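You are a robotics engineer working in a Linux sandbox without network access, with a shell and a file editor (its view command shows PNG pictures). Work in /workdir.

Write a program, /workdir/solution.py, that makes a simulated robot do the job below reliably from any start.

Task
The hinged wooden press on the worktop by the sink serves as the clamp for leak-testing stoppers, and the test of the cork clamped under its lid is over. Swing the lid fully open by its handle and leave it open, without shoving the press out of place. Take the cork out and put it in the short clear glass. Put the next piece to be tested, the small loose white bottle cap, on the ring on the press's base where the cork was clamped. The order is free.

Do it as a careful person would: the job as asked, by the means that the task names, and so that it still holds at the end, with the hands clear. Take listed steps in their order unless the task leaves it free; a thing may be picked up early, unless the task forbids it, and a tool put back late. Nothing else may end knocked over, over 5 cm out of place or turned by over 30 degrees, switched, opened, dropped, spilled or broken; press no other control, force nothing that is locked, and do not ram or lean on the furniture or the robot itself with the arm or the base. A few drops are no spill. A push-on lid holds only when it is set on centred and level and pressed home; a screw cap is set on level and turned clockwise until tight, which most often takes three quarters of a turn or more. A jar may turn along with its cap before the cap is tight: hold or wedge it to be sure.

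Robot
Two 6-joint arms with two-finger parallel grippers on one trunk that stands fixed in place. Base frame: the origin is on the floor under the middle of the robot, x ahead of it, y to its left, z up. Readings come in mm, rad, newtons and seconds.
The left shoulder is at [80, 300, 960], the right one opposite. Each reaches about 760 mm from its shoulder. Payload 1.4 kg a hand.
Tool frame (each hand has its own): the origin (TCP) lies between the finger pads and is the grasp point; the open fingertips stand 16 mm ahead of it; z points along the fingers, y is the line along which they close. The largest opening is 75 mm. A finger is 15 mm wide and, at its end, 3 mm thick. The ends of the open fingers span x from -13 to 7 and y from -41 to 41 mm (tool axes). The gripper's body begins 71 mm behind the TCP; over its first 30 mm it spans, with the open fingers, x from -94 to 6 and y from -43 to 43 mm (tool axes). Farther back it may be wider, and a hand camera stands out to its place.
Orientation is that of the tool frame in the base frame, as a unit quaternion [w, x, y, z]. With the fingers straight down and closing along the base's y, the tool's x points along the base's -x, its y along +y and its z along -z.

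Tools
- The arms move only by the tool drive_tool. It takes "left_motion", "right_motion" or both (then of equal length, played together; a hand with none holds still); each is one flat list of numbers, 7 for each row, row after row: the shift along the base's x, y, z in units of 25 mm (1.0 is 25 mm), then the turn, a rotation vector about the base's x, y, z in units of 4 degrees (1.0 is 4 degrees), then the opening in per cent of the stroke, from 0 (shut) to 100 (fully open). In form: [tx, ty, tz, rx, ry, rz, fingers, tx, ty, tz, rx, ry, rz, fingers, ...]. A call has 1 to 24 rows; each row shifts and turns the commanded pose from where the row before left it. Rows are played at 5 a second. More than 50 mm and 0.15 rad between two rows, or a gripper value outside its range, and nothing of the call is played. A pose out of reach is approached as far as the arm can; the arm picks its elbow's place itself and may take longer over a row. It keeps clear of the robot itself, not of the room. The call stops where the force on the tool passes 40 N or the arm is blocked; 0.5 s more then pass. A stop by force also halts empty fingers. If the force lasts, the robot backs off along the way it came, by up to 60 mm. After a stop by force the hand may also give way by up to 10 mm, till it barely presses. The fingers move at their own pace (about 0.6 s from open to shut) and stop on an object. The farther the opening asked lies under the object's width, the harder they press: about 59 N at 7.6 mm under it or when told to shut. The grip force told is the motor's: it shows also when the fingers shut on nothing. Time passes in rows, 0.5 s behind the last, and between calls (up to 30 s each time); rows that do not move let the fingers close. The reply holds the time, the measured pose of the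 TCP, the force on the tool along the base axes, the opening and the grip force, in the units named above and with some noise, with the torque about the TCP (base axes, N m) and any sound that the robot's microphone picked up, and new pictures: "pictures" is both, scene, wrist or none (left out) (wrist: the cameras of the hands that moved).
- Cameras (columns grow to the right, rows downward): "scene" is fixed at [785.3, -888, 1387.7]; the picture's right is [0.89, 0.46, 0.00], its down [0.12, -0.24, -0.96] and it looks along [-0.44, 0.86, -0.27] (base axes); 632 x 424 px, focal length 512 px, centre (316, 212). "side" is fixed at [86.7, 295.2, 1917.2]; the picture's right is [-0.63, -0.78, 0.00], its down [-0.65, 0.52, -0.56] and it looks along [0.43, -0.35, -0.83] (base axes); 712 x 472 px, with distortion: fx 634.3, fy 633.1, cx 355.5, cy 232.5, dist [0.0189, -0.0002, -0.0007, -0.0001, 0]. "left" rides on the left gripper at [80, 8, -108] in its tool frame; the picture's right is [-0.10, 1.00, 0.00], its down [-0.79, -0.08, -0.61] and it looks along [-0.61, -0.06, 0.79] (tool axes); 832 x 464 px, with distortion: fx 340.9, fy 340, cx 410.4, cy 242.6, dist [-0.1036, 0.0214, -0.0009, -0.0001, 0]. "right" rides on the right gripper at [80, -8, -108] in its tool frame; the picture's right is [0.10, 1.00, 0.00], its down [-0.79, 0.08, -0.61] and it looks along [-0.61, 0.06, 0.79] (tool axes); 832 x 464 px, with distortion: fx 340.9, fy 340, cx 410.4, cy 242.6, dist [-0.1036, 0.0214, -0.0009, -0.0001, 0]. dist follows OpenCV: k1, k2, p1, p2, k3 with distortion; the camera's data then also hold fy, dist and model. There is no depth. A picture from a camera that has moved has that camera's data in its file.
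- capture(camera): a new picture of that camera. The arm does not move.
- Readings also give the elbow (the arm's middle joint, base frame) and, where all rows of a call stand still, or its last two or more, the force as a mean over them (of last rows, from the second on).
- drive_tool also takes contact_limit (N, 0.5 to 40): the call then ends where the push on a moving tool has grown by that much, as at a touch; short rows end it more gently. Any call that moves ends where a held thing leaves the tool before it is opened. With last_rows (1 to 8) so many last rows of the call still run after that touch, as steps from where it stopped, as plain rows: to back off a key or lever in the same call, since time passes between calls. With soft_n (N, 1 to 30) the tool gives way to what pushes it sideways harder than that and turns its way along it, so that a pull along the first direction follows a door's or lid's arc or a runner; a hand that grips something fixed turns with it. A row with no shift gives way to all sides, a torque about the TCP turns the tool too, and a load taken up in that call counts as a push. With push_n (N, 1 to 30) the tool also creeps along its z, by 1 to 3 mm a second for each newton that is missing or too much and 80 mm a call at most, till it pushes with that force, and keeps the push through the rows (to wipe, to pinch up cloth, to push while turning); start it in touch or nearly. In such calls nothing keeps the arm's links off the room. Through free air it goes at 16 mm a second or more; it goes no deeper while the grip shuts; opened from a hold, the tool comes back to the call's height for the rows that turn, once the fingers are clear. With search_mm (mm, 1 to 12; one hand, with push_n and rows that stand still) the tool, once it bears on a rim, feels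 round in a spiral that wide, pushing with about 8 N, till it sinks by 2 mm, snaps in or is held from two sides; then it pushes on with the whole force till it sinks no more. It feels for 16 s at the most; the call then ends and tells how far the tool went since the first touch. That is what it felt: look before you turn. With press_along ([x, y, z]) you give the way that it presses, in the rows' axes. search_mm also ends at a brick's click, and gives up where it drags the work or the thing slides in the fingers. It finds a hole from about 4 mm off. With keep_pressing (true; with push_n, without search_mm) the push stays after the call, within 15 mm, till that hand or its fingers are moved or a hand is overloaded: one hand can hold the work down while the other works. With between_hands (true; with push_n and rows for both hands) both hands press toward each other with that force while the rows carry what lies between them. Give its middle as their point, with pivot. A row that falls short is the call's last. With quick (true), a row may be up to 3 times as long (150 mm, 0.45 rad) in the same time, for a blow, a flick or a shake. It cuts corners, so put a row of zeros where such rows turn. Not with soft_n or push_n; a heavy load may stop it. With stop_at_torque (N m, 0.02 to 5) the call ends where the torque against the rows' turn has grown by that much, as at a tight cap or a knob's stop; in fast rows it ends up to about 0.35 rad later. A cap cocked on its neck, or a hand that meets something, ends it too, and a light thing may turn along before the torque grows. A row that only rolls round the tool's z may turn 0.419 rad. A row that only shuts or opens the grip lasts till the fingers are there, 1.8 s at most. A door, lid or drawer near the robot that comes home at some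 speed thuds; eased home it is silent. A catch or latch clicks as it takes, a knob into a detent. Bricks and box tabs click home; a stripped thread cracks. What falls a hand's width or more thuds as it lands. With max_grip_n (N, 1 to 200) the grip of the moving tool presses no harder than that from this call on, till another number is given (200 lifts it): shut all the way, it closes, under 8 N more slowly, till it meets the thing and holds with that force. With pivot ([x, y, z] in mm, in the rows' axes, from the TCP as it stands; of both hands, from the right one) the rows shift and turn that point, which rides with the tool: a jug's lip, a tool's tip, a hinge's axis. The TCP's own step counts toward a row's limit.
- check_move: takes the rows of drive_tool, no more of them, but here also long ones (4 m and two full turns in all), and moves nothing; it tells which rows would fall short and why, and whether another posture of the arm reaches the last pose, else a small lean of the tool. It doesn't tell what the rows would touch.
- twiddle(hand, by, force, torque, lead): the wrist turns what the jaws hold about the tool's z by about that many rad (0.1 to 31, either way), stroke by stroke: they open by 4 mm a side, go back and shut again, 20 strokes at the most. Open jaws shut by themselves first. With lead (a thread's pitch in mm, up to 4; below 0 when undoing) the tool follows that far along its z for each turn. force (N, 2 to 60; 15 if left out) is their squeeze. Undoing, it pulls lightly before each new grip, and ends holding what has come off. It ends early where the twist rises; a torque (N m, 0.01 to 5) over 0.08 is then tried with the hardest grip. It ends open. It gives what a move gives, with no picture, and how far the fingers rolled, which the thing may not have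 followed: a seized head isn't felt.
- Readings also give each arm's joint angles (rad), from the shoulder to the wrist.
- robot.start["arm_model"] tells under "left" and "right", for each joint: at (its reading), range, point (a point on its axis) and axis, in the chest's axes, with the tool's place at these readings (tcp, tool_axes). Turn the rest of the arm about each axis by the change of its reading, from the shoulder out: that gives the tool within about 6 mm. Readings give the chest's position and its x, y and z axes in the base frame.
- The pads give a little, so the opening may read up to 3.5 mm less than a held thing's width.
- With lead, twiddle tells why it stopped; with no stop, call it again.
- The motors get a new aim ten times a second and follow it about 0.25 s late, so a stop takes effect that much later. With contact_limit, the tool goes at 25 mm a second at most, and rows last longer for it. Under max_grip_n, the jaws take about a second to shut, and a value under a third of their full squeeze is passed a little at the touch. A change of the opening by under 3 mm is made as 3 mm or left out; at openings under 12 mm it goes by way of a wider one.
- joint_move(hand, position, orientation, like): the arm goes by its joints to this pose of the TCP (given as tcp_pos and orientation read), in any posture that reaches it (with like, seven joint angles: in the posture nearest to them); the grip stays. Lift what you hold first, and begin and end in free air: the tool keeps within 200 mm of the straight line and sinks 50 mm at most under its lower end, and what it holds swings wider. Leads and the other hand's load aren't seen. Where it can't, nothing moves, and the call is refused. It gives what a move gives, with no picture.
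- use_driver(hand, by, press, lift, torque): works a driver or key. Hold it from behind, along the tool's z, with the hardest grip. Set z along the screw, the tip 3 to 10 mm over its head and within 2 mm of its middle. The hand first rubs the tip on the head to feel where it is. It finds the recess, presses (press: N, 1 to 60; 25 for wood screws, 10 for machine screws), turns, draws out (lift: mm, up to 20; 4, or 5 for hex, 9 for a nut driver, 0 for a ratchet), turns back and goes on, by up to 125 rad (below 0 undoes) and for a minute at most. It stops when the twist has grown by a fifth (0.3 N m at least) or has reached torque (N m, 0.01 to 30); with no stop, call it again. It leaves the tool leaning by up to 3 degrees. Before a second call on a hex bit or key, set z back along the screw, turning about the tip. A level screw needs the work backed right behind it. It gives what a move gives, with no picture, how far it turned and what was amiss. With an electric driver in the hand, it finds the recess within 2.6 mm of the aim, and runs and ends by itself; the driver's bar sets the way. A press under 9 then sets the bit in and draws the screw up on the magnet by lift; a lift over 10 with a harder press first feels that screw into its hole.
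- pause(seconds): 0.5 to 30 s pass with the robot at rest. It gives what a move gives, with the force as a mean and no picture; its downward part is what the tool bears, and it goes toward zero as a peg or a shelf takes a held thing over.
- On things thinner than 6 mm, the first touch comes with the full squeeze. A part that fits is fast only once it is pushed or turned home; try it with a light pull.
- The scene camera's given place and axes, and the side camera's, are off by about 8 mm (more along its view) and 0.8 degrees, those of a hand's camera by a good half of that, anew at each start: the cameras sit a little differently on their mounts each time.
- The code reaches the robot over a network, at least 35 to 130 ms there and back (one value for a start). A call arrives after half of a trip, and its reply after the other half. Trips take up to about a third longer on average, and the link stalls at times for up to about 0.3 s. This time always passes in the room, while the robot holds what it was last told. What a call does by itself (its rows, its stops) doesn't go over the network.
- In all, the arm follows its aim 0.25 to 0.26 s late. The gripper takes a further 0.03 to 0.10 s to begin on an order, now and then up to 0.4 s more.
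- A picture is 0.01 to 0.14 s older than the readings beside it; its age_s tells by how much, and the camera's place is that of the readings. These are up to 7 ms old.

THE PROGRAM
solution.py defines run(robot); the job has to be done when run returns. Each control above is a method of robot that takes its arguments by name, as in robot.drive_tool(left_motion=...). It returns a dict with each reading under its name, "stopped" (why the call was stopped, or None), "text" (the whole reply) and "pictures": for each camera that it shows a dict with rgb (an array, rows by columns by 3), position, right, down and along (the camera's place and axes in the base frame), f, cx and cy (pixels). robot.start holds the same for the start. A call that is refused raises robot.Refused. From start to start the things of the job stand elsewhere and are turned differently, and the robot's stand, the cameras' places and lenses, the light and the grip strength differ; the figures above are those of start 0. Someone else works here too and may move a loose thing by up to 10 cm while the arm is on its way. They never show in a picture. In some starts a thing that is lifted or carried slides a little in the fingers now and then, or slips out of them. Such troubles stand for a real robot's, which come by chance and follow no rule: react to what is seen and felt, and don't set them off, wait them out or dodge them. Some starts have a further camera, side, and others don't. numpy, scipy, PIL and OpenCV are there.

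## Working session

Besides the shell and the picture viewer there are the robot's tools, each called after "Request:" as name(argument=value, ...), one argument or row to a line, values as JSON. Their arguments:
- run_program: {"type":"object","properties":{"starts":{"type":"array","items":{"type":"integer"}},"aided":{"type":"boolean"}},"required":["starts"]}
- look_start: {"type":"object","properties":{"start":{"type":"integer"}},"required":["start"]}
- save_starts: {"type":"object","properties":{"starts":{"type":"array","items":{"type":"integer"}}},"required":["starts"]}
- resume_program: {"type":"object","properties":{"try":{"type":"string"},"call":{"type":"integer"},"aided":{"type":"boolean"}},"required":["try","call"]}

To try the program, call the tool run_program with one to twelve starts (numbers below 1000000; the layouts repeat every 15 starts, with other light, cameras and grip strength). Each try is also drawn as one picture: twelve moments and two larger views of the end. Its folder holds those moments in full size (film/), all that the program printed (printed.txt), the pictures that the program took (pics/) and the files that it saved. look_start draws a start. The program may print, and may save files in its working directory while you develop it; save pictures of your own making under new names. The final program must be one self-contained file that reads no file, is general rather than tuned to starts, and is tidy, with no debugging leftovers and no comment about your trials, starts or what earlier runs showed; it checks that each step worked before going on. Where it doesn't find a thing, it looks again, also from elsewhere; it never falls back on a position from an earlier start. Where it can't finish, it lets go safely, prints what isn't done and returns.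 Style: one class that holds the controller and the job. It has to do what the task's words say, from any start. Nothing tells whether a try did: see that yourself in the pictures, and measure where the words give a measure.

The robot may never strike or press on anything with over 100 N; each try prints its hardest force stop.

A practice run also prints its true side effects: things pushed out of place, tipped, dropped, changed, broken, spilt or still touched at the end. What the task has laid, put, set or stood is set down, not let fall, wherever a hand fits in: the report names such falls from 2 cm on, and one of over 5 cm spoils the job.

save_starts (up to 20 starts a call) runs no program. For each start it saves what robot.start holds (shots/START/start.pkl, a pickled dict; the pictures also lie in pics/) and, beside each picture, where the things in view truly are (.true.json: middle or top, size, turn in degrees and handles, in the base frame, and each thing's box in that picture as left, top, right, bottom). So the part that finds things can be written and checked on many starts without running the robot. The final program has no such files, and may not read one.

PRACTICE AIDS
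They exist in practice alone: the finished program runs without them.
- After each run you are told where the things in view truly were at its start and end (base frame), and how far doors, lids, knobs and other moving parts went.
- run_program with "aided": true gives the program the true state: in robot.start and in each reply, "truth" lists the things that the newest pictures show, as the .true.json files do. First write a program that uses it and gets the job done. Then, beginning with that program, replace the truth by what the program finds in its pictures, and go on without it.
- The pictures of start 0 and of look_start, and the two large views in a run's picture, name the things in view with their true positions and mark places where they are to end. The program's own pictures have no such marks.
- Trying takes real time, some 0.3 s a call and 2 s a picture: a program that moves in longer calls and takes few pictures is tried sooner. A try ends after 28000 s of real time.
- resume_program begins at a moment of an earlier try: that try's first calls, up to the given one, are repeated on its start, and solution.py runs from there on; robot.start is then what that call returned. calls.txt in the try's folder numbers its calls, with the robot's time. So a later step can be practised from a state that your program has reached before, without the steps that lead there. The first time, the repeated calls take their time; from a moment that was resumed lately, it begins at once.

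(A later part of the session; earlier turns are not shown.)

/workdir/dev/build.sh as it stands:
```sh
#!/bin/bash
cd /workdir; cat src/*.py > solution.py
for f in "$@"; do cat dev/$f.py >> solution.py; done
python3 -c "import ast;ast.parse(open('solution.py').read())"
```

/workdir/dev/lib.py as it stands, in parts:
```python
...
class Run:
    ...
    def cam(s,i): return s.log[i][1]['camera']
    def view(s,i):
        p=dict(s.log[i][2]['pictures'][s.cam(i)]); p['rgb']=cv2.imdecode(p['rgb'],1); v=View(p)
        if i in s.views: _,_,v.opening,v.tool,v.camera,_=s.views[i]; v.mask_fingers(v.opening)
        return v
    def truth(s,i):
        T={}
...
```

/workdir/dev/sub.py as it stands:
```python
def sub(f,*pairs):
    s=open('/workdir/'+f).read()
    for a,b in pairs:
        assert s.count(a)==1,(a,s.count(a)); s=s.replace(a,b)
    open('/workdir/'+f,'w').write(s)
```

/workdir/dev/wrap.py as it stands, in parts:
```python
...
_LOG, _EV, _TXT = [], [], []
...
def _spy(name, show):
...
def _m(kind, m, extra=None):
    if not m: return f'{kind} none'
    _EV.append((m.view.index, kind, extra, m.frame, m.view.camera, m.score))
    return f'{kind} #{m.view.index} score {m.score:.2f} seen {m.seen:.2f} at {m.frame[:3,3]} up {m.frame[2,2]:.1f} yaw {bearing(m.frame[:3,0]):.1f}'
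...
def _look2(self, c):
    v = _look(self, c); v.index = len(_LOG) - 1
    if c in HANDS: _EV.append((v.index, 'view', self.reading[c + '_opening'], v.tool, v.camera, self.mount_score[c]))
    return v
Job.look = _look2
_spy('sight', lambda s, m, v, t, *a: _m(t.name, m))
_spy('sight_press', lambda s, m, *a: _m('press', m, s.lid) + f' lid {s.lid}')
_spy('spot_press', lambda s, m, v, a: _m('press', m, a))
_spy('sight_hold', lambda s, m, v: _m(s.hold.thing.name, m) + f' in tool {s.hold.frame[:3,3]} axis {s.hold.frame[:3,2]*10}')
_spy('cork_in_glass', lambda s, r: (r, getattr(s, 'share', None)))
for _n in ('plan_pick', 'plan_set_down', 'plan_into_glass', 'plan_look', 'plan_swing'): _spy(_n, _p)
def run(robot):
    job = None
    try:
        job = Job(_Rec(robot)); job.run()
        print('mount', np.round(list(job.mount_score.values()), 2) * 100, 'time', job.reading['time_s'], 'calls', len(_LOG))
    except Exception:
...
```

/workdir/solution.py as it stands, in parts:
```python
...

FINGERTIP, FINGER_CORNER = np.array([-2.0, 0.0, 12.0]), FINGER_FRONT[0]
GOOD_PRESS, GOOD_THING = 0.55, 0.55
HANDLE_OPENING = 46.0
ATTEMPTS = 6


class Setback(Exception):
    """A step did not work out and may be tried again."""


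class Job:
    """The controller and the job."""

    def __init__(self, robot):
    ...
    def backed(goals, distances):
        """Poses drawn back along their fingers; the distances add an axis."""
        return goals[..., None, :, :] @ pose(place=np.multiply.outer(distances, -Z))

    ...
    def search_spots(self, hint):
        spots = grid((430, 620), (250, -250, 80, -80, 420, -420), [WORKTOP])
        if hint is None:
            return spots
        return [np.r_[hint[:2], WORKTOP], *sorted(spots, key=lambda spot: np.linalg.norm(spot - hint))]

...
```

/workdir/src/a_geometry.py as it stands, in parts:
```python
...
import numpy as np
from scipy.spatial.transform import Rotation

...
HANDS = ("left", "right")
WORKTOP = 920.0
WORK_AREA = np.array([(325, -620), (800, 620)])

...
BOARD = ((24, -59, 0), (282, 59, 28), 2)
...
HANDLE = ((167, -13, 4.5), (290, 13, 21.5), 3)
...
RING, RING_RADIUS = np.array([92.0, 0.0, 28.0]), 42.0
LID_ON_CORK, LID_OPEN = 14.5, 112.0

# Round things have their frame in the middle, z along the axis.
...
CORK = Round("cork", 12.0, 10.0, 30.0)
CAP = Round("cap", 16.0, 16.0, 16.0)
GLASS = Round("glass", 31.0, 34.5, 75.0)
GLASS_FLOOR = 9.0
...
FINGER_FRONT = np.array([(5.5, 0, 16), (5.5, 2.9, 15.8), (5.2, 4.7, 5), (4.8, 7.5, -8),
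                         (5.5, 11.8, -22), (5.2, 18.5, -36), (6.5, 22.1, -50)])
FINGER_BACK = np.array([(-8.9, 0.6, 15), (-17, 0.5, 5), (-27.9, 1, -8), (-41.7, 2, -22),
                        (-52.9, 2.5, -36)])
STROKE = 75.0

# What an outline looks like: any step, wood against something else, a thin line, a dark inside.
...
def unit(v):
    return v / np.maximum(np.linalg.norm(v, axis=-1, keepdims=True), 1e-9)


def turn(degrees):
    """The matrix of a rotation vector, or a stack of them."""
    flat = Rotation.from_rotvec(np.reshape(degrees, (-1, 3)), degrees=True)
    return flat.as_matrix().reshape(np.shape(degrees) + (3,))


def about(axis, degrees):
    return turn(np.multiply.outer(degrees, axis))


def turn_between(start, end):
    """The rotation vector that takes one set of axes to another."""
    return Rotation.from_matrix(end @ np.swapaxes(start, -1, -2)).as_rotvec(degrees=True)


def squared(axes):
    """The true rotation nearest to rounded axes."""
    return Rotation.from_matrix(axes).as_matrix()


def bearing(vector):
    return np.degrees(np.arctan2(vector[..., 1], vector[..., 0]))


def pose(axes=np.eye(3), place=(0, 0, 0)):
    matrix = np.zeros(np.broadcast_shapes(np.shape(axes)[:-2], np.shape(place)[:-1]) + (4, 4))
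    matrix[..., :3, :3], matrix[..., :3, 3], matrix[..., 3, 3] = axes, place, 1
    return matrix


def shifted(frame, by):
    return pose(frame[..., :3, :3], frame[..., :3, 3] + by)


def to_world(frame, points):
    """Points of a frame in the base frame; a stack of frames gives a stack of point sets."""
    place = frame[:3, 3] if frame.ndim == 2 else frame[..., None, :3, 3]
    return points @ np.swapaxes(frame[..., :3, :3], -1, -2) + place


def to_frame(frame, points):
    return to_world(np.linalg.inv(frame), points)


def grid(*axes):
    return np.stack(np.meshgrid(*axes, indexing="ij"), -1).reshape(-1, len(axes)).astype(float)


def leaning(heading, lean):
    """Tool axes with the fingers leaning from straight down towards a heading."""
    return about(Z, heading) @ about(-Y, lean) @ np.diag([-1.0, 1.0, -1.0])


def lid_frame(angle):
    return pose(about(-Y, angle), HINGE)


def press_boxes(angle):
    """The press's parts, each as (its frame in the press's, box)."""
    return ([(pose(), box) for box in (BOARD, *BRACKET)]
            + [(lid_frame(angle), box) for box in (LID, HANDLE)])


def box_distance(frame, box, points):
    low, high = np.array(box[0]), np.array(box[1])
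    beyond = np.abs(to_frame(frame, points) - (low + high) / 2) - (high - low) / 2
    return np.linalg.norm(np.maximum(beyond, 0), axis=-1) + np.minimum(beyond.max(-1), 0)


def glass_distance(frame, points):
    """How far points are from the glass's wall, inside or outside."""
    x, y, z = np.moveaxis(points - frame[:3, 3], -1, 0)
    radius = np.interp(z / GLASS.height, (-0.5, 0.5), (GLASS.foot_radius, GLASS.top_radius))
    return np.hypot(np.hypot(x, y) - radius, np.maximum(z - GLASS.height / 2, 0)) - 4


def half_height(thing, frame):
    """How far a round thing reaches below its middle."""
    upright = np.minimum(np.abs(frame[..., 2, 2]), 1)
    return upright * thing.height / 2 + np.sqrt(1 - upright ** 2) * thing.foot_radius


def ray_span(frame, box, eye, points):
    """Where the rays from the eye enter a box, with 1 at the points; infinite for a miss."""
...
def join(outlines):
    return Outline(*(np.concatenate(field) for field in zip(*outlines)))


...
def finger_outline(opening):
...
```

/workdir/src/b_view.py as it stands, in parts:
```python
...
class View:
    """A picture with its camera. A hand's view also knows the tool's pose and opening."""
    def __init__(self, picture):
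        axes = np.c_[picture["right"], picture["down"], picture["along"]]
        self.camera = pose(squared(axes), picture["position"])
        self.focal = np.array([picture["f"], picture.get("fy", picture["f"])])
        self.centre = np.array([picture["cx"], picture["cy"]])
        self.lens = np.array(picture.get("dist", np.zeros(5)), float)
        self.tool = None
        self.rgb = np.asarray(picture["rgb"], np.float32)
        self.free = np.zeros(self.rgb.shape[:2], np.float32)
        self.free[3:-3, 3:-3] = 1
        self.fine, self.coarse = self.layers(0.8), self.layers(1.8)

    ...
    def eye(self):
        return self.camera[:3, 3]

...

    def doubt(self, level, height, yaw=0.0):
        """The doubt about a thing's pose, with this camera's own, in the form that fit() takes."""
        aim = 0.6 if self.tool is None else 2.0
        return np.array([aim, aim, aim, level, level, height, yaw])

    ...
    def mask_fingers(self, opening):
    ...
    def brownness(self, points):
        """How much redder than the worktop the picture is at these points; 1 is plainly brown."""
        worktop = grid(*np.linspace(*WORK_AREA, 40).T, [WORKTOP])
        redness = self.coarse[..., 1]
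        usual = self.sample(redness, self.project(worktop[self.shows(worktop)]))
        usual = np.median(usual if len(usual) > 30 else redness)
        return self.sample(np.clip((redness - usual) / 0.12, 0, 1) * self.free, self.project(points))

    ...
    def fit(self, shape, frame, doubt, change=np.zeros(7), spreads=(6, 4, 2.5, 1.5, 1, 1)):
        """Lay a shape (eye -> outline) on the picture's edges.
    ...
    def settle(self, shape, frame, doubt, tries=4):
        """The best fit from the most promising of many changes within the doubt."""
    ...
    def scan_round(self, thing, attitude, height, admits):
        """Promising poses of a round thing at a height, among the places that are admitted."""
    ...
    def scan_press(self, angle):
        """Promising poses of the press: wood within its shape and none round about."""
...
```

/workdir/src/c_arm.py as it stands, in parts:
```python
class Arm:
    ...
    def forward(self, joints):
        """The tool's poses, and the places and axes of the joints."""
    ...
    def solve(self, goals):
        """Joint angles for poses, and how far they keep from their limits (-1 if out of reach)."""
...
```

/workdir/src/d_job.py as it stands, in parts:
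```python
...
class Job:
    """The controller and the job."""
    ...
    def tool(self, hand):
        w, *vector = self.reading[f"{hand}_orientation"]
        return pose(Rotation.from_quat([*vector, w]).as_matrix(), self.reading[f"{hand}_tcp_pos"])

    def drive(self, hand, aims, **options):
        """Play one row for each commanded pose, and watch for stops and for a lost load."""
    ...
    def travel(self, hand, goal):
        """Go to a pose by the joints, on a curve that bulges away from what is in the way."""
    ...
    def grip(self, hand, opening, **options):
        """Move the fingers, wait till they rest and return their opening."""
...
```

```bash
cd /workdir; cat > dev/exp1.py <<'EOF'


def run(robot):
    np.set_printoptions(precision=2, suppress=True, linewidth=200, formatter={'float': lambda x: f'{x:5.1f}'})
    job = Job(robot); h = 'left'; arm = job.arms[h]; out = []
    g = pose(leaning(0, 40), (680, 300, 1090))
    g = pose(leaning(-32, 44), (590, 20, 1100)); g = pose(leaning(0, 44), (660, 300, 985))
    job.travel(h, shifted(g, (-60, 0, 80)))
    job.drive(h, np.array([shifted(g, (-30, 0, 40)), g]))
    def rep(tag):
        qa, qm = arm.solve(np.array([job.aim[h], job.tool(h)]))[0]
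        return f"{tag} t{job.reading['time_s']:.1f} lead {job.aim[h][:3,3]-job.tool(h)[:3,3]} lag {(qa-qm)[1:4]}"
    def watch(tag):
        s = rep(tag)
        for t in (.5, .5, 2):
            job.reading.update(robot.pause(seconds=t)); s += ' | ' + str((job.aim[h][:3,3]-job.tool(h)[:3,3])[[0,2]])
        job.drive(h, np.array([job.aim[h]] * 2)); s += ' |0 ' + str((job.aim[h][:3,3]-job.tool(h)[:3,3])[[0,2]])
        print(s)
    watch('arrive')
    for d, n in (((-3,0,-3),1), ((0,0,10),1), ((0,0,-10),1), ((3,0,0),1), ((-3,0,0),4), ((3,0,0),4), ((0,0,10),4), ((0,0,-10),4), ((0,0,-3),1), ((0,0,3),1), ((-20,0,20),2), ((20,0,-20),2), ((-20,0,20),6), ((20,0,-20),6)):
        a = job.aim[h]
        job.drive(h, shifted(a, np.outer(np.arange(1, n + 1) / n, d)))
        watch(f'{d} x{n}')
    job.grip(h, 0, max_grip_n=20); print(rep('grip'))
EOF
dev/build.sh exp1
```

```text
(no output)
```

Request:
run_program(
  starts=[4],
  aided=true,
)

```text
start 4: the program ran to its end; ended at 112 s after 77 calls; force stops 0; side effects: none; picture: runs/008_start4/film.png
truly, at the start (base frame, mm): plantain press lid middle [591.0, 6.0, 994.0], turned to 14.5 degrees (shut 0.0, open 112.0); bottle cork middle [597.0, 10.0, 963.0], turned -90.0 degrees; rum glass middle [427.0, 268.0, 958.0], turned -54.0 degrees; lid middle [520.0, -250.0, 928.0], turned -90.0 degrees; ring on the plantain press top [597.0, 10.0, 948.0], turned 120.0 degrees; cutlery cupboard left drawer middle [519.0, 230.0, 765.0], slid to 0.0 (shut 0.0, open 420.0); plantain press middle [562.0, -11.0, 948.0], turned -60.0 degrees
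truly, at the end (base frame, mm): plantain press lid middle [591.0, 6.0, 994.0], turned to 14.5 degrees (shut 0.0, open 112.0); bottle cork middle [597.0, 10.0, 963.0], turned -90.0 degrees; rum glass middle [427.0, 268.0, 958.0], turned -54.0 degrees; lid middle [520.0, -250.0, 928.0], turned -90.0 degrees; ring on the plantain press top [597.0, 10.0, 948.0], turned 120.0 degrees; gallon jug middle [888.0, 339.0, 1069.0], turned -78.0 degrees; paper towel holder middle [866.0, 176.0, 1065.0], turned -78.0 degrees; paper towel roll middle [865.0, 179.0, 1079.0], turned -105.0 degrees; cutlery cupboard left drawer middle [519.0, 230.0, 765.0], slid to 0.0 (shut 0.0, open 420.0); gallon jug middle [890.0, 501.0, 1069.0], turned -98.0 degrees; plantain press middle [562.0, -11.0, 948.0], turned -60.0 degrees; lid middle [893.0, 340.0, 1215.0], turned -78.0 degrees; shaker bottle middle [922.0, 52.0, 1008.0], turned -30.0 degrees; lid middle [922.0, 52.0, 1110.0], turned -30.0 degrees; lid middle [895.0, 500.0, 1215.0], turned -98.0 degrees; recipe book stand middle [833.0, 695.0, 1037.0], turned -88.0 degrees
truly, parts that move: plantain press lid turns from 0 (shut) to 112 (open) degrees: 14.5 at the start, 14.5 to 14.5 on the way, 14.5 at the end; cutlery cupboard left drawer slides from 0 (shut) to 420 (open) mm: 0 at the start, 0 to 0 on the way, 0 at the end
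arrive t3.9 lead [  2.9   1.6   1.9] lag [  0.2  -0.5  -0.4] | [  2.7   1.5] | [  2.6   1.4] | [  2.9   1.4] |0 [  2.9   1.3]
(-3, 0, -3) x1 t10.4 lead [ -0.4   0.6   7.9] lag [ -0.9   0.2  -0.2] | [ -0.4   7.8] | [ -0.3   7.7] | [ -0.3   7.6] |0 [ -0.3   7.5]
(0, 0, 10) x1 t17.0 lead [  0.1  -0.2   5.4] lag [ -0.2  -0.7   0.5] | [  0.0   4.6] | [  0.0   4.5] | [ -0.1   4.3] |0 [ -0.1   4.2]
(0, 0, -10) x1 t23.6 lead [ -0.1   1.0   6.7] lag [ -0.9   0.5  -0.4] | [  0.0   6.9] | [  0.0   6.9] | [  0.0   6.8] |0 [  0.1   6.8]
(3, 0, 0) x1 t30.2 lead [  1.1   0.4   1.4] lag [  0.2  -0.6   0.2] | [  1.0   0.6] | [  1.0   0.5] | [  0.9   0.3] |0 [  0.9   0.3]
(-3, 0, 0) x4 t37.5 lead [  0.1   0.3   7.3] lag [ -0.7   0.1  -0.2] | [  0.4   8.1] | [  0.5   8.1] | [  0.5   8.0] |0 [  0.5   8.0]
(3, 0, 0) x4 t44.9 lead [  1.2   1.0   1.2] lag [  0.5  -1.2   0.6] | [  1.1   0.9] | [  1.1   0.8] | [  1.0   0.7] |0 [  1.2   0.6]
(0, 0, 10) x4 t52.0 lead [  1.0   0.7  -4.9] lag [  1.2  -1.4   0.8] | [  1.0  -4.9] | [  1.0  -5.0] | [  0.9  -5.0] |0 [  0.9  -5.0]
(0, 0, -10) x4 t59.4 lead [  0.6   0.4  -2.4] lag [  0.1   0.3  -0.4] | [  0.7  -2.6] | [  0.7  -2.5] | [  0.7  -2.4] |0 [  0.7  -2.4]
(0, 0, -3) x1 t65.9 lead [  0.1   0.1  -2.1] lag [ -0.0   0.5  -0.4] | [  0.1  -2.0] | [  0.7   0.6] | [  0.8   0.7] |0 [  0.8   0.7]
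(0, 0, 3) x1 t72.5 lead [  0.8  -0.3   2.7] lag [  0.2  -0.9   0.5] | [  0.7   2.7] | [  0.7   2.6] | [  0.6   2.4] |0 [  0.5   2.4]
(-20, 0, 20) x2 t79.3 lead [ -3.5   0.7   3.6] lag [ -0.9   0.8   0.2] | [ -3.5   3.8] | [ -3.4   3.8] | [ -3.3   3.9] |0 [ -3.3   3.9]
(20, 0, -20) x2 t86.1 lead [  0.7   0.2  -4.8] lag [  0.8  -0.5   0.3] | [  0.7  -4.9] | [  0.6  -5.0] | [  0.5  -5.0] |0 [  0.5  -5.0]
(-20, 0, 20) x6 t93.7 lead [ -2.8  -0.2   6.8] lag [ -1.1   0.6   0.1] | [ -2.8   6.9] | [ -2.8   6.8] | [ -2.7   6.8] |0 [ -2.7   6.8]
(20, 0, -20) x6 t101.2 lead [  2.4   0.4  -3.0] lag [  0.8  -0.8   0.0] | [  2.4  -3.1] | [  2.3  -3.2] | [  2.2  -3.2] |0 [  2.2  -3.2]
grip t112.4 lead [  0.8   0.4  -0.9] lag [  0.3  -0.4   0.1]
```

```bash
cd /workdir; cat > dev/exp1.py <<'EOF'


def run(robot):
    np.set_printoptions(precision=2, suppress=True, linewidth=200, formatter={'float': lambda x: f'{x:5.2f}'})
    job = Job(robot); h = 'right'; arm = job.arms[h]; out = []
    g = pose(leaning(0, 44), (520, -300, 1060))
    job.travel(h, g)
    q = arm.solve(np.array([job.aim[h]]))[0][0]
    meas = lambda: np.degrees(job.reading[h + '_joint angles'])[[0, 1, 3, 4, 5, 6]]
    for d in [.4] * 5 + [-.4] * 7 + [2, 2, -2, -2, 5, -5, .8, .8, -.8, -.8, 1.3, -1.3]:
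        q = q + d * np.array([1, 1, -1, 1, 1, 1]); m0 = meas()
        job.drive(h, arm.forward(q[None])[0] if abs(d) < 3 else arm.forward(np.array([q - d / 2 * np.array([1, 1, -1, 1, 1, 1]), q]))[0])
        print(f'{d:5.1f}', q - meas())
EOF
dev/build.sh exp1
```

```text
(no output)
```

Request:
run_program(
  starts=[4,7],
  aided=true,
)

```text
start 4: the program ran to its end; ended at 23 s after 25 calls; force stops 0; side effects: none; picture: runs/009_start4/film.png
truly, at the start (base frame, mm): plantain press lid middle [591.0, 6.0, 994.0], turned to 14.5 degrees (shut 0.0, open 112.0); bottle cork middle [597.0, 10.0, 963.0], turned -90.0 degrees; rum glass middle [427.0, 268.0, 958.0], turned -54.0 degrees; lid middle [520.0, -250.0, 928.0], turned -90.0 degrees; ring on the plantain press top [597.0, 10.0, 948.0], turned 120.0 degrees; cutlery cupboard left drawer middle [519.0, 230.0, 765.0], slid to 0.0 (shut 0.0, open 420.0); plantain press middle [562.0, -11.0, 948.0], turned -60.0 degrees
truly, at the end (base frame, mm): plantain press lid middle [591.0, 6.0, 994.0], turned to 14.5 degrees (shut 0.0, open 112.0); bottle cork middle [597.0, 10.0, 963.0], turned -90.0 degrees; rum glass middle [427.0, 268.0, 958.0], turned -54.0 degrees; lid middle [520.0, -250.0, 928.0], turned -90.0 degrees; ring on the plantain press top [597.0, 10.0, 948.0], turned 120.0 degrees; cutlery cupboard right drawer middle [519.0, -214.0, 765.0], slid to 0.0 (shut 0.0, open 420.0); plantain press middle [562.0, -11.0, 948.0], turned -60.0 degrees; cutlery cupboard left drawer middle [519.0, 230.0, 765.0], slid to 0.0 (shut 0.0, open 420.0); scouring sponge middle [895.0, -198.0, 991.0]; sink caddy middle [902.0, -228.0, 998.0], turned -90.0 degrees; drip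 tray middle [900.0, -228.0, 927.0], turned -90.0 degrees; lid middle [915.0, -388.0, 982.0], turned -90.0 degrees; dish paste tub middle [915.0, -388.0, 952.0], turned -90.0 degrees
truly, parts that move: plantain press lid turns from 0 (shut) to 112 (open) degrees: 14.5 at the start, 14.5 to 14.5 on the way, 14.5 at the end; cutlery cupboard left drawer slides from 0 (shut) to 420 (open) mm: 0 at the start, 0 to 0 on the way, 0 at the end; cutlery cupboard right drawer slides from 0 (shut) to 420 (open) mm: 0 at the start, 0 to 0 on the way, 0 at the end
  0.4 [ 0.00  0.72 -0.75  0.07  0.11  0.23]
  0.4 [-0.00  0.43 -0.35  0.13  0.11  0.23]
  0.4 [ 0.11  0.72 -0.75  0.53  0.28  0.29]
  0.4 [ 0.11  0.43 -0.23  0.12  0.10  0.12]
  0.4 [ 0.11  0.83 -0.63  0.52  0.33  0.23]
 -0.4 [-0.12  0.43 -0.23  0.07 -0.07 -0.11]
 -0.4 [-0.29  0.03  0.23 -0.33 -0.41 -0.40]
 -0.4 [-0.17 -0.37  0.57 -0.45 -0.30 -0.17]
 -0.4 [-0.11 -0.77  0.86 -0.73 -0.18 -0.11]
 -0.4 [ 0.00 -0.59  0.28 -0.45 -0.12 -0.11]
 -0.4 [-0.23 -0.99  0.68 -0.73 -0.41 -0.28]
 -0.4 [ 0.00 -0.76  0.34 -0.44 -0.12 -0.28]
  2.0 [ 0.28  0.72 -0.63  0.24  0.39  0.29]
  2.0 [ 0.22  0.89 -1.14  0.86  0.39  0.23]
 -2.0 [-0.29 -0.37 -0.23 -0.05 -0.30 -0.11]
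 -2.0 [-0.23 -0.71  0.45 -0.56 -0.52  0.01]
  5.0 [ 0.08  0.51 -0.42  0.26  0.18  0.31]
 -5.0 [-0.11 -0.71  0.34 -0.79 -0.52 -0.22]
  0.8 [ 0.29  0.09 -0.46  0.01 -0.01  0.18]
  0.8 [ 0.11  0.72 -0.52  0.24 -0.01  0.23]
 -0.8 [-0.17 -0.08  0.05 -0.27 -0.12  0.01]
 -0.8 [-0.23 -0.71  0.34 -0.44 -0.52 -0.51]
  1.3 [ 0.21  0.59 -0.62  0.23  0.21  0.39]
 -1.3 [-0.23 -0.59  0.57 -0.67 -0.18 -0.22]

start 7: the program ran to its end; ended at 24 s after 25 calls; force stops 0; side effects: none; picture: runs/009_start7/film.png
truly, at the start (base frame, mm): plantain press lid middle [591.0, 6.0, 994.0], turned to 14.5 degrees (shut 0.0, open 112.0); bottle cork middle [597.0, 10.0, 963.0], turned -90.0 degrees; rum glass middle [492.0, 214.0, 958.0], turned 38.0 degrees; lid middle [520.0, -250.0, 928.0], turned -90.0 degrees; ring on the plantain press top [597.0, 10.0, 948.0], turned 120.0 degrees; cutlery cupboard left drawer middle [519.0, 230.0, 765.0], slid to 0.0 (shut 0.0, open 420.0); plantain press middle [562.0, -11.0, 948.0], turned -60.0 degrees
truly, at the end (base frame, mm): plantain press lid middle [591.0, 6.0, 994.0], turned to 14.5 degrees (shut 0.0, open 112.0); bottle cork middle [597.0, 10.0, 963.0], turned -90.0 degrees; rum glass middle [492.0, 214.0, 958.0], turned 38.0 degrees; lid middle [520.0, -250.0, 928.0], turned -90.0 degrees; ring on the plantain press top [597.0, 10.0, 948.0], turned 120.0 degrees; cutlery cupboard right drawer middle [519.0, -214.0, 765.0], slid to 0.0 (shut 0.0, open 420.0); plantain press middle [562.0, -11.0, 948.0], turned -60.0 degrees; cutlery cupboard left drawer middle [519.0, 230.0, 765.0], slid to 0.0 (shut 0.0, open 420.0); scouring sponge middle [895.0, -198.0, 991.0]; sink caddy middle [902.0, -228.0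, 998.0], turned -90.0 degrees; drip tray middle [900.0, -228.0, 927.0], turned -90.0 degrees; lid middle [915.0, -388.0, 982.0], turned -90.0 degrees; dish paste tub middle [915.0, -388.0, 952.0], turned -90.0 degrees
truly, parts that move: plantain press lid turns from 0 (shut) to 112 (open) degrees: 14.5 at the start, 14.5 to 14.5 on the way, 14.5 at the end; cutlery cupboard left drawer slides from 0 (shut) to 420 (open) mm: 0 at the start, 0 to 0 on the way, 0 at the end; cutlery cupboard right drawer slides from 0 (shut) to 420 (open) mm: 0 at the start, 0 to 0 on the way, 0 at the end
  0.4 [ 0.10  0.47 -0.65  0.45  0.21  0.10]
  0.4 [ 0.10  0.87 -1.05  0.85  0.38  0.27]
  0.4 [-0.13  0.58 -0.76  0.56 -0.02  0.22]
  0.4 [ 0.09  0.98 -1.28  0.96  0.20  0.39]
  0.4 [ 0.21  0.46 -0.65  0.67  0.37  0.27]
 -0.4 [-0.02  0.06 -0.07  0.10  0.09 -0.02]
 -0.4 [-0.31 -0.34  0.15  0.10 -0.31 -0.42]
 -0.4 [-0.19 -0.74  0.44 -0.30 -0.19 -0.18]
 -0.4 [-0.19 -0.74  0.44 -0.41 -0.31 -0.01]
 -0.4 [-0.13 -0.39 -0.08 -0.24 -0.19 -0.13]
 -0.4 [-0.24 -0.79  0.27 -0.64 -0.42 -0.30]
 -0.4 [-0.30 -0.73  0.32 -0.41 -0.59 -0.12]
  2.0 [ 0.21  0.58 -0.65  0.50  0.21  0.39]
  2.0 [-0.02  0.40 -0.36  0.50  0.31  0.21]
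 -2.0 [-0.19 -0.62  0.04 -0.01 -0.08 -0.19]
 -2.0 [-0.24 -0.39  0.15 -0.12 -0.42 -0.30]
  5.0 [ 0.17  0.49 -0.55  0.69  0.51  0.29]
 -5.0 [-0.24 -0.62  0.32 -0.24 -0.31 -0.41]
  0.8 [ 0.10  0.18 -0.48  0.39  0.09  0.10]
  0.8 [ 0.10  0.69 -0.65  0.56  0.26  0.10]
 -0.8 [-0.30  0.01 -0.25  0.39 -0.19 -0.41]
 -0.8 [-0.30 -0.73  0.04 -0.01 -0.42 -0.41]
  1.3 [ 0.20  0.57 -1.15  0.78  0.36  0.32]
 -1.3 [-0.53 -0.73  0.15 -0.35 -0.59 -0.52]
```

```bash
cd /workdir; cp -r src dev/src_v1; cat > src/c_arm.py <<'EOF'
class Arm:
    """One arm's kinematics, for many poses at a time, and what is known of its joints' errors."""

    PLAY = np.array([0.17, 0.65, 0.5, 0.45, 0.3, 0.25])  # what friction holds each joint back by

    def __init__(self, start, hand):
        model = start["arm_model"][hand]
        chest = pose(np.transpose(start["chest axes"]), start["chest position"])
        live = np.ptp(model["range"], axis=1) > 0
        self.rest = np.degrees(model["at"])[live]
        self.low, self.high = np.degrees(model["range"])[live].T
        self.points = to_world(chest, np.array(model["point"])[live])
        self.axes = unit(np.array(model["axis"])[live] @ chest[:3, :3].T)
        self.tool = chest @ pose(squared(np.transpose(model["tool_axes"])), model["tcp"])
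        upper, fore = unit(np.diff(self.points[1:4], axis=0))
        self.low[2] = self.rest[2] - np.degrees(np.arccos(upper @ fore)) + 10  # a bent elbow
        self.offsets, self.covariance = np.zeros(6), np.eye(6) * 1.8 ** 2

    def heading(self, place):
        return bearing(place - self.points[0])

    def forward(self, joints):
        """The tool's poses, the joints' places, and how each joint shifts and turns the tool."""
        swing, shift = np.tile(np.eye(3), (len(joints), 1, 1)), 0
        points, axes = [], []
        for point, axis, angles in zip(self.points, self.axes, (joints - self.rest).T):
            points.append(swing @ point + shift)
            axes.append(swing @ axis)
            swing = swing @ about(axis, angles)
            shift = points[-1] - swing @ point
        tools, points, axes = pose(swing, shift) @ self.tool, np.stack(points, 1), np.stack(axes, 1)
        slopes = np.dstack([np.radians(np.cross(axes, tools[:, None, :3, 3] - points)), axes])
        return tools, points, slopes

    def solve(self, goals):
        """Joint angles for poses, and how far they keep from their limits (-1 if out of reach)."""
        joints = np.tile(self.rest, (len(goals), 1))
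        swing = self.heading(goals[:, :3, 3]) - self.heading(self.tool[:3, 3])
        joints[:, 0] += self.axes[0, 2] * swing
        joints[:, 1:] = (35, 85, 5, 90, 0)
        active, weights = np.arange(len(goals)), np.repeat([1, 3], 3)
        for _ in range(25):
            tools, _, slopes = self.forward(joints[active])
            slopes = slopes * weights
            miss = np.c_[goals[active, :3, 3] - tools[:, :3, 3],
                         turn_between(tools[:, :3, :3], goals[active, :3, :3])] * weights
            step = np.linalg.solve(slopes @ slopes.transpose(0, 2, 1) + 0.02 * np.eye(6),
                                   slopes @ miss[..., None])[..., 0]
            step /= np.maximum(np.abs(step).max(1, keepdims=True) / 25, 1)
            joints[active] = np.clip(joints[active] + step, self.low, self.high)
            active = active[np.linalg.norm(miss, axis=1) > 0.3]
            if not len(active):
                break
        slack = np.minimum(joints - self.low, self.high - joints).min(1)
        slack[active] = -1
        return joints, slack

    def posture(self, tool):
        return self.solve(tool[None])[0][0]

    def corrected(self, read):
        """Where the tool is when the motors tell this pose."""
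        told, true = self.forward(self.posture(read) + np.outer((0, 1), self.offsets))[0]
        return true @ np.linalg.inv(told) @ read

    def telling_slopes(self, tool):
        """How the joints' errors change the tool's height and turn it, which pictures can tell."""
        return self.forward(self.posture(tool)[None])[2][0, :, 2:].T

    def doubt(self, tool):
        slopes = self.telling_slopes(tool)
        return np.hypot(np.sqrt(np.diag(slopes @ self.covariance @ slopes.T)), (2.5, 0.6, 0.6, 0.6))

    def learn(self, tool, miss):
        """Take in by how much the tool was seen to be higher and turned: a Kalman filter's step."""
        slopes = self.telling_slopes(tool)
        noise = np.diag([2.5, 0.5, 0.5, 0.8]) ** 2
        shared = slopes @ self.covariance
        gain = np.linalg.solve(shared @ slopes.T + noise, shared).T
        self.offsets = self.offsets + gain @ miss
        self.covariance = self.covariance - gain @ shared + np.eye(6) * 0.08 ** 2

    def bulk(self, joints, opening):
        """Points on the fingers, and the middles and radii of balls that make up the rest."""
        tools, points, _ = self.forward(joints)
        edges = np.vstack([np.linspace(a, b, 4) for edge in (FINGER_FRONT[1:], FINGER_BACK)
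                           for a, b in zip(edge, edge[1:])]) + Y * opening / 2
        body = np.vstack([grid((-86, -44, -2), (-38, 0, 38), [-80]), (45, 0, -112), (80, 0, -108)])
        balls = np.hstack([to_world(tools, body), points[:, 3:], points[:, 2:4].mean(1)[:, None]])
        radii = np.r_[np.full(9, 10), 14, 17, np.full(4, 38)]
        return to_world(tools, np.vstack([edges, edges * (1, -1, 1)])), balls, radii


EOF
cat > src/d_job.py <<'EOF'
Plan = namedtuple("Plan", "cost hand path")
Hold = namedtuple("Hold", "hand thing frame width")


class Setback(Exception):
    """A step did not work out and may be tried again."""


class Job:
    """The controller and the job."""

    def __init__(self, robot):
        self.robot = robot
        self.reading = dict(robot.start)
        self.fixed_cameras = [name for name in robot.start["pictures"] if name not in HANDS]
        self.arms = {hand: Arm(robot.start, hand) for hand in HANDS}
        self.command = {hand: self.arms[hand].posture(self.read_pose(hand)) for hand in HANDS}
        self.opening = dict.fromkeys(HANDS, STROKE)
        self.told_mount, self.mount, self.mount_score = {}, {}, {}
        for hand in HANDS:
            camera = View(robot.start["pictures"][hand]).camera
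            self.told_mount[hand] = self.mount[hand] = np.linalg.inv(self.read_pose(hand)) @ camera
            self.mount_score[hand] = 0.5
            self.hand_view(hand, robot.start)
        self.working = None  # the hand that is not parked
        self.press, self.lid = None, LID_ON_CORK
        self.places, self.hints = {}, {}  # things' poses, and where lost things were last
        self.hold = None

    # ---- moving ----

    def read_pose(self, hand):
        w, *vector = self.reading[f"{hand}_orientation"]
        return pose(Rotation.from_quat([*vector, w]).as_matrix(), self.reading[f"{hand}_tcp_pos"])

    def tool(self, hand):
        return self.arms[hand].corrected(self.read_pose(hand))

    def drive(self, hand, commands, pace=15, **options):
        """Play commanded postures at so many mm a row, and watch for stops and a lost load."""
        arm = self.arms[hand]
        nodes = np.vstack([self.command[hand], commands])
        shifts, turns = steps_between(arm.forward(nodes)[0])
        lengths = np.maximum(np.linalg.norm(shifts, axis=1) / pace, np.linalg.norm(turns, axis=1) / 6)
        marks = np.r_[0, np.cumsum(lengths + 1e-6)]
        path = interp1d(marks, nodes, axis=0)(np.linspace(0, marks[-1], 2 + int(marks[-1])))
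        for first in range(0, len(path) - 1, 24):
            part = path[first:first + 25]
            shifts, turns = steps_between(arm.forward(part)[0])
            rows = np.c_[shifts / 25, turns / 4, np.full(len(turns), 100 * self.opening[hand] / STROKE)]
            reply = self.robot.drive_tool(**{f"{hand}_motion": rows.ravel().tolist()}, **options)
            self.reading.update(reply)
            fell_short = reply["stopped"] or any("reach" in name for name in reply)
            self.command[hand] = arm.posture(self.read_pose(hand)) if fell_short else part[-1]
            if reply["stopped"]:
                self.reading.update(self.robot.pause(seconds=1))
            self.check_hold()
            if reply["stopped"]:
                raise Setback(f"the {hand} hand was stopped: {reply['stopped']}")

    def check_hold(self):
        if self.hold and self.reading[f"{self.hold.hand}_opening"] < self.hold.width / 2:
            lost, self.hold = self.hold, None
            self.hints[lost.thing] = self.tool(lost.hand)[:3, 3]
            raise Setback(f"the {lost.thing.name} slipped out of the fingers")

    def steer(self, hand, postures, pace=15):
        """Go through postures, telling each joint to go farther by what holds it back."""
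        arm = self.arms[hand]
        here, goals = arm.posture(self.read_pose(hand)), postures - arm.offsets
        way = np.clip(np.diff(goals, axis=0, prepend=[here]) / 0.2, -1, 1)
        lead = way * np.clip(way * (self.command[hand] - here), arm.PLAY, 2 * arm.PLAY)
        self.drive(hand, np.clip(goals + lead, arm.low, arm.high), pace)

    def glide(self, hand, goal, within=None):
        """Go straight to a pose; with a tolerance, make up for what the arm misses it by."""
        for _ in range(3 if within else 1):
            (shift,), (swing,) = steps_between(np.array([self.tool(hand), goal]))
            if within and np.linalg.norm(shift) < within:
                break
            left = np.linspace(1, 0, 2 + int(np.linalg.norm(shift) / 15))[1:, None]
            path = pose(turn(-left * swing) @ goal[:3, :3], goal[:3, 3] - left * shift)
            self.steer(hand, self.arms[hand].solve(path)[0])

    def travel(self, hand, goal):
        """Go to a pose by the joints, on a curve that bulges away from what is in the way."""
        if self.working not in (None, hand):
            self.park(self.working)
        self.working, arm = hand, self.arms[hand]
        start, end = arm.solve(np.array([self.tool(hand), goal]))[0]
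        bulges = np.random.default_rng(0).normal(size=(160, 1, 6)) * np.linspace(0, 16, 160)[:, None, None]
        share = np.linspace(0, 1, 17)[1:, None]
        curves = np.clip(start + share * (end - start) + 4 * share * (1 - share) * bulges, arm.low, arm.high)
        tight = self.tightness(hand, curves.reshape(-1, 6), STROKE, 40, 35).reshape(len(curves), -1)
        best = np.argmin(np.mean(tight ** 3, 1) + np.linalg.norm(bulges, axis=(1, 2)) / 400)
        if tight[best, 1:-2].max() >= 1:
            raise Setback(f"the {hand} hand has no free way")
        self.steer(hand, curves[best], 22 if self.hold else 34)

    def park(self, hand):
        """Draw a hand back to where it is out of the way and overlooks the worktop."""
        base = self.arms[hand].points[0]
        heading = -10 * np.sign(base[1])
        place = (*(base + about(Z, heading) @ X * 250)[:2], WORKTOP + 185)
        self.working = None
        self.opening[hand] = 0 if self.hold and self.hold.hand == hand else STROKE
        self.travel(hand, pose(leaning(heading, 36), place))
        self.working = None

    def grip(self, hand, opening, **options):
        """Move the fingers, wait till they rest and return their opening."""
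        self.opening[hand] = opening
        before = np.inf
        for _ in range(6):
            self.drive(hand, self.command[hand], **options)
            now = self.reading[f"{hand}_opening"]
            if abs(now - opening) < 1 or abs(now - before) < 0.7:
                break
            before = now
        return now

    # ---- planning ----

    def distance(self, points, lid, handled):
        """How far points are from everything known, but for the thing being handled."""
        gaps = [points[..., 2] - WORKTOP]
        if self.press is not None:
            gaps += [box_distance(self.press @ frame, box, points)
                     for frame, box in press_boxes(lid) if box is not handled]
        for thing, frame in self.places.items():
            if thing is GLASS:
                gaps.append(glass_distance(frame, points))
            elif thing is not handled:
                gaps.append(np.linalg.norm(points - frame[:3, 3], axis=-1) - 18)
        return np.min(gaps, 0)

    def tightness(self, hand, joints, opening, finger_room, body_room=20, lid=None, handled=None):
        """How much of the room it should have the arm lacks in each posture; 1 is a touch."""
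        lid = self.lid if lid is None else lid
        fingers, balls, radii = self.arms[hand].bulk(joints, opening)
        fingers, balls = (self.distance(points, lid, handled) for points in (fingers, balls))
        room = np.minimum(fingers.min(1) / finger_room, (balls - radii).min(1) / body_room)
        return np.maximum(1 - room, 0)

    def choose(self, hand, paths, dislike, opening, finger_room, lid=None, handled=None):
        """The path that best keeps clear of things and of the joints' limits."""
        count, length = paths.shape[:2]
        joints, slack = self.arms[hand].solve(paths.reshape(-1, 4, 4))
        tight = self.tightness(hand, joints, opening, np.resize(finger_room, len(joints)),
                               lid=lid if lid is None else np.tile(lid, count), handled=handled)
        strain = 3 * tight ** 2 + np.maximum(1 - slack / 12, 0) ** 2
        strain[(slack < 0) | (tight >= 1)] = np.inf
        cost = strain.reshape(count, length).max(1) + dislike
        return Plan(cost.min(), hand, paths[np.argmin(cost)])

    @staticmethod
    def best(plans, purpose):
        plan = min(plans, key=lambda plan: plan.cost)
        if np.isinf(plan.cost):
            raise Setback(f"no hand can {purpose}")
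        return plan

    def plan_look(self, hand, spot):
        side, lean, back = grid((-30, 0, 30), np.arange(20, 61, 5), (130, 170, 210, 260)).T
        poses = backed(pose(leaning(self.arms[hand].heading(spot) + side, lean), spot), back)
        too_low = np.maximum(WORKTOP + 125 - poses[:, 2, 3], 0)
        dislike = (side / 60) ** 2 + ((back - 190) / 150) ** 2 + lean / 60 + too_low / 10
        return self.choose(hand, poses[:, None], dislike + 0.3 * (hand != self.working), STROKE, 45)

    def plan_swing(self, hand):
        """A way to hold the handle from the side through the swing, in the press's frame."""
        angles = np.linspace(self.lid, LID_OPEN - 3, 25)
        share = np.linspace(0, 1, len(angles))
        ways = grid((-1, 1), (210, 225, 240), (-25, -15, -5, 5), (5, 15, 25, 35), (0, 10, 20, 30))
        side, radius, first, last, roll = ways.T[:, :, None]
        slant = first + (last - first) * share
        axes = (about(X, 90 - 90 * side) @ about(-Z, side * slant) @ about(X, side * roll * share)
                @ np.c_[-X, Z, Y])
        places = radius[..., None] * X + Z * (HANDLE[0][2] + HANDLE[1][2]) / 2
        swings = backed(self.press @ lid_frame(angles) @ pose(axes, places), -3)
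        paths = np.hstack([backed(swings[:, :1], 75), swings[:, ::3], backed(swings[:, -1:], 60)])
        lids = np.r_[self.lid, angles[::3], LID_OPEN]
        dislike = ((roll / 45) ** 2 + (first / 90) ** 2 + (last / 90) ** 2).ravel()
        plan = self.choose(hand, paths, dislike, HANDLE_OPENING, 15, lids, HANDLE)
        chosen = np.argmin(np.abs(paths - plan.path).sum((1, 2, 3)))
        return plan._replace(path=np.linalg.inv(self.press) @ swings[chosen])

    def grasp(self, thing, axes):
        """The tool pose that takes a thing by its upper part, with the fingertips just clear."""
        frame = self.places[thing]
        half = half_height(thing, frame)
        places = frame[:3, 3] - axes @ FINGERTIP
        lowest = frame[2, 3] - half + max(3.5, 2 * half - 13.5)
        places[..., 2] = lowest - (axes @ FINGER_CORNER)[..., 2]
        return pose(axes, places)

    def plan_pick(self, hand, thing, liked_lean):
        frame = self.places[thing]
        heading = self.arms[hand].heading(frame[:3, 3])
        sides = np.arange(-60, 61, 10)
        if abs(frame[2, 2]) < 0.7:  # a lying thing is taken along or across its axis
            sides = bearing(frame[:3, 2]) - heading + grid((-6, 0, 6), (0, 90, 180, 270)).sum(1)
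            sides = (sides + 180) % 360 - 180
        side, lean = grid(sides, np.arange(14, 67, 2)).T
        paths = backed(self.grasp(thing, leaning(heading + side, lean))[:, None], (70, 35, 0))
        dislike = (side / 50) ** 2 + ((lean - liked_lean) / 15) ** 2
        return self.choose(hand, paths, dislike, PICK_OPENING, (20, 8, 3), handled=thing)

    def rest_pose(self, hold, spot, axes):
        """The tool pose that rests the held thing on a spot."""
        carried = pose(axes) @ hold.frame
        places = spot - carried[..., :3, 3]
        places[..., 2] = np.maximum(places[..., 2] + half_height(hold.thing, carried),
                                    spot[2] + 2 - (axes @ FINGER_CORNER)[..., 2])
        return pose(axes, places)

    def plan_set_down(self, hold, spot):
        side, lean = grid(np.arange(-40, 41, 10), np.arange(14, 67, 1)).T
        axes = leaning(self.arms[hold.hand].heading(spot) + side, lean)
        paths = backed(self.rest_pose(hold, spot, axes)[:, None], (60, 30, 0))
        tilt = np.degrees(np.arcsin(np.minimum(np.abs((axes @ hold.frame[:3, 2])[:, 2]), 1)))
        dislike = (side / 50) ** 2 + (np.minimum(tilt, 90 - tilt) / 10) ** 2
        return self.choose(hold.hand, paths, dislike, hold.width + 12, (20, 8, 2), handled=hold.thing)

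    def plan_into_glass(self, hold):
        """The way in that brings the cork lowest while the fingers still fit."""
        rim = self.places[GLASS][:3, 3] + Z * GLASS.height / 2
        side, lean, ahead, depth = grid((-20, 0, 20), np.arange(17, 58, 4), np.arange(-9, 13, 3),
                                        np.arange(5, 30, 2)).T
        heading = self.arms[hold.hand].heading(rim) + side
        places = rim + about(Z, heading) @ X * ahead[:, None] - np.outer(depth, Z)
        goals = pose(leaning(heading, lean), places)
        paths = np.stack([shifted(goals, np.outer(depth + 55, Z)), shifted(goals, 15 * Z), goals], 1)
        dislike = (side / 50) ** 2 + ((goals @ hold.frame)[:, 2, 3] - WORKTOP) / 10
        return self.choose(hold.hand, paths, dislike, hold.width + 3.5, (20, 2, 2), handled=CORK)

    def plan_fetch(self, hand, thing):
        """A way to take a thing such that the same hand can bring it where it belongs."""
        axes = leaning(0, 40)
        hold = Hold(hand, thing, np.linalg.inv(self.grasp(thing, axes)) @ self.places[thing],
                    2 * thing.foot_radius)
        onward = self.plan_into_glass(hold) if thing is CORK else self.plan_set_down(hold, self.ring())
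        plan = self.plan_pick(hand, thing, np.degrees(np.arccos(-onward.path[-1, 2, 2])))
        return plan._replace(cost=plan.cost + onward.cost)

    # ---- seeing ----

    def hand_view(self, hand, reply):
        """A hand's picture, with its camera set right by where it shows the fingers."""
        view = View(reply["pictures"][hand])
        opening = self.reading[f"{hand}_opening"]
        view.tool = self.arms[hand].corrected(view.camera @ np.linalg.inv(self.told_mount[hand]))
        view.camera = view.tool @ self.told_mount[hand]
        if self.mount_score[hand] < 0.8 and opening > STROKE / 2:
            match = view.settle(lambda eye: finger_outline(opening), view.tool,
                                np.array([0.3, 0.3, 0.3, 4, 4, 4, 0]))
            if match.score > self.mount_score[hand]:
                self.mount[hand] = np.linalg.inv(match.frame) @ match.view.camera
                self.mount_score[hand] = match.score
        view.camera = view.tool @ self.mount[hand]
        view.hand, view.unsure = hand, self.arms[hand].doubt(view.tool)
        view.mask_fingers(opening)
        return view

    def look(self, camera):
        reply = self.robot.capture(camera=camera)
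        return self.hand_view(camera, reply) if camera in HANDS else View(reply["pictures"][camera])

    def observe(self, hand):
        """A hand's view, set right by the press if that is in sight."""
        view = self.look(hand)
        if self.press is not None:
            self.sight_press(view, least_seen=0.4)
        return view

    def spot_press(self, view, angle):
        """The best match for the press anywhere in a picture, or None."""
        shape, doubt = partial(press_outline, angle), view.doubt(12, 6)
        matches = [view.settle(shape, frame, doubt, 2) for frame in view.scan_press(angle)]
        matches = [match for match in matches if match.seen > 0.5]
        if matches:
            match = view.settle(shape, max(matches, key=lambda match: match.score).frame, doubt)
            if match.score > GOOD_PRESS:
                return match
        return None

    def find_press(self):
        """Find the press afresh: by the fixed cameras, which tell best how it is turned, or a hand."""
        for spot in [None, *search_spots()]:
            if self.working:
                self.park(self.working)
            cameras = self.fixed_cameras if spot is None else [self.turn_to(spot)]
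            views = [self.look(camera) for camera in cameras]
            for angle in dict.fromkeys((self.lid, LID_ON_CORK, LID_OPEN)):
                matches = [match for match in (self.spot_press(view, angle) for view in views) if match]
                if matches:
                    mean = np.mean([match.frame for match in matches], 0)
                    self.press, self.lid = pose(squared(mean[:3, :3]), (*mean[:2, 3], WORKTOP)), angle
                    return
        raise Setback("the press is not to be seen")

    def sight_press(self, view, angles=(), least_seen=0.25):
        """Fit the press and its lid near where they were, and learn the arm's errors from it."""
        matches = []
        for level in (6, 20):
            matches += [(view.settle(partial(press_outline, angle), self.press, view.doubt(level, 0.3)), angle)
                        for angle in angles or [self.lid]]
            match, angle = max(matches, key=lambda pair: pair[0].score)
            if match.score > SURE_PRESS or match.seen < least_seen:
                break
        if match.score < GOOD_PRESS or match.seen < least_seen:
            return None
        arm, before = self.arms[view.hand], view.tool
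        arm.learn(before, np.r_[WORKTOP - match.frame[2, 3],
                                turn_between(view.camera[:3, :3], match.view.camera[:3, :3])])
        view.tool = self.tool(view.hand)
        view.camera, view.unsure = view.tool @ self.mount[view.hand], arm.doubt(view.tool)
        self.press, self.lid = shifted(match.frame, view.tool[:3, 3] - before[:3, 3]), angle
        return match

    def watch_press(self, hand, angles=()):
        """A hand's view of the press, which has to be in sight."""
        view = self.look(hand)
        if not self.sight_press(view, angles):
            raise PressLost("the press is not where it was")
        return view

    def supports(self, view, thing):
        """The heights that a thing may rest on, each with a test of places in plain view there."""
        def in_the_open(places):
            return np.all([ray_span(self.press @ frame, box, view.eye, places) > 1
                           for frame, box in press_boxes(self.lid)], 0)

        def on_worktop(places):
            inside = np.all((places[:, :2] > WORK_AREA[0]) & (places[:, :2] < WORK_AREA[1]), 1)
            feet = places * (1, 1, 0) + Z * (WORKTOP + 10)
            beside = box_distance(self.press, BOARD, feet) > thing.foot_radius - 8
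            return inside & beside & in_the_open(places)

        def on_board(places):
            x, y, _ = to_frame(self.press, places).T
            return (x > BOARD[0][0] + 12) & (x < BOARD[1][0]) & (np.abs(y) < BOARD[1][1])

        board_free = thing is not GLASS and self.lid > 90
        return [(WORKTOP, on_worktop)] + [(WORKTOP + BOARD[1][2], on_board)] * board_free

    @staticmethod
    def looks_like(thing, match):
        if match.score < GOOD_THING or match.seen < 0.55:
            return False
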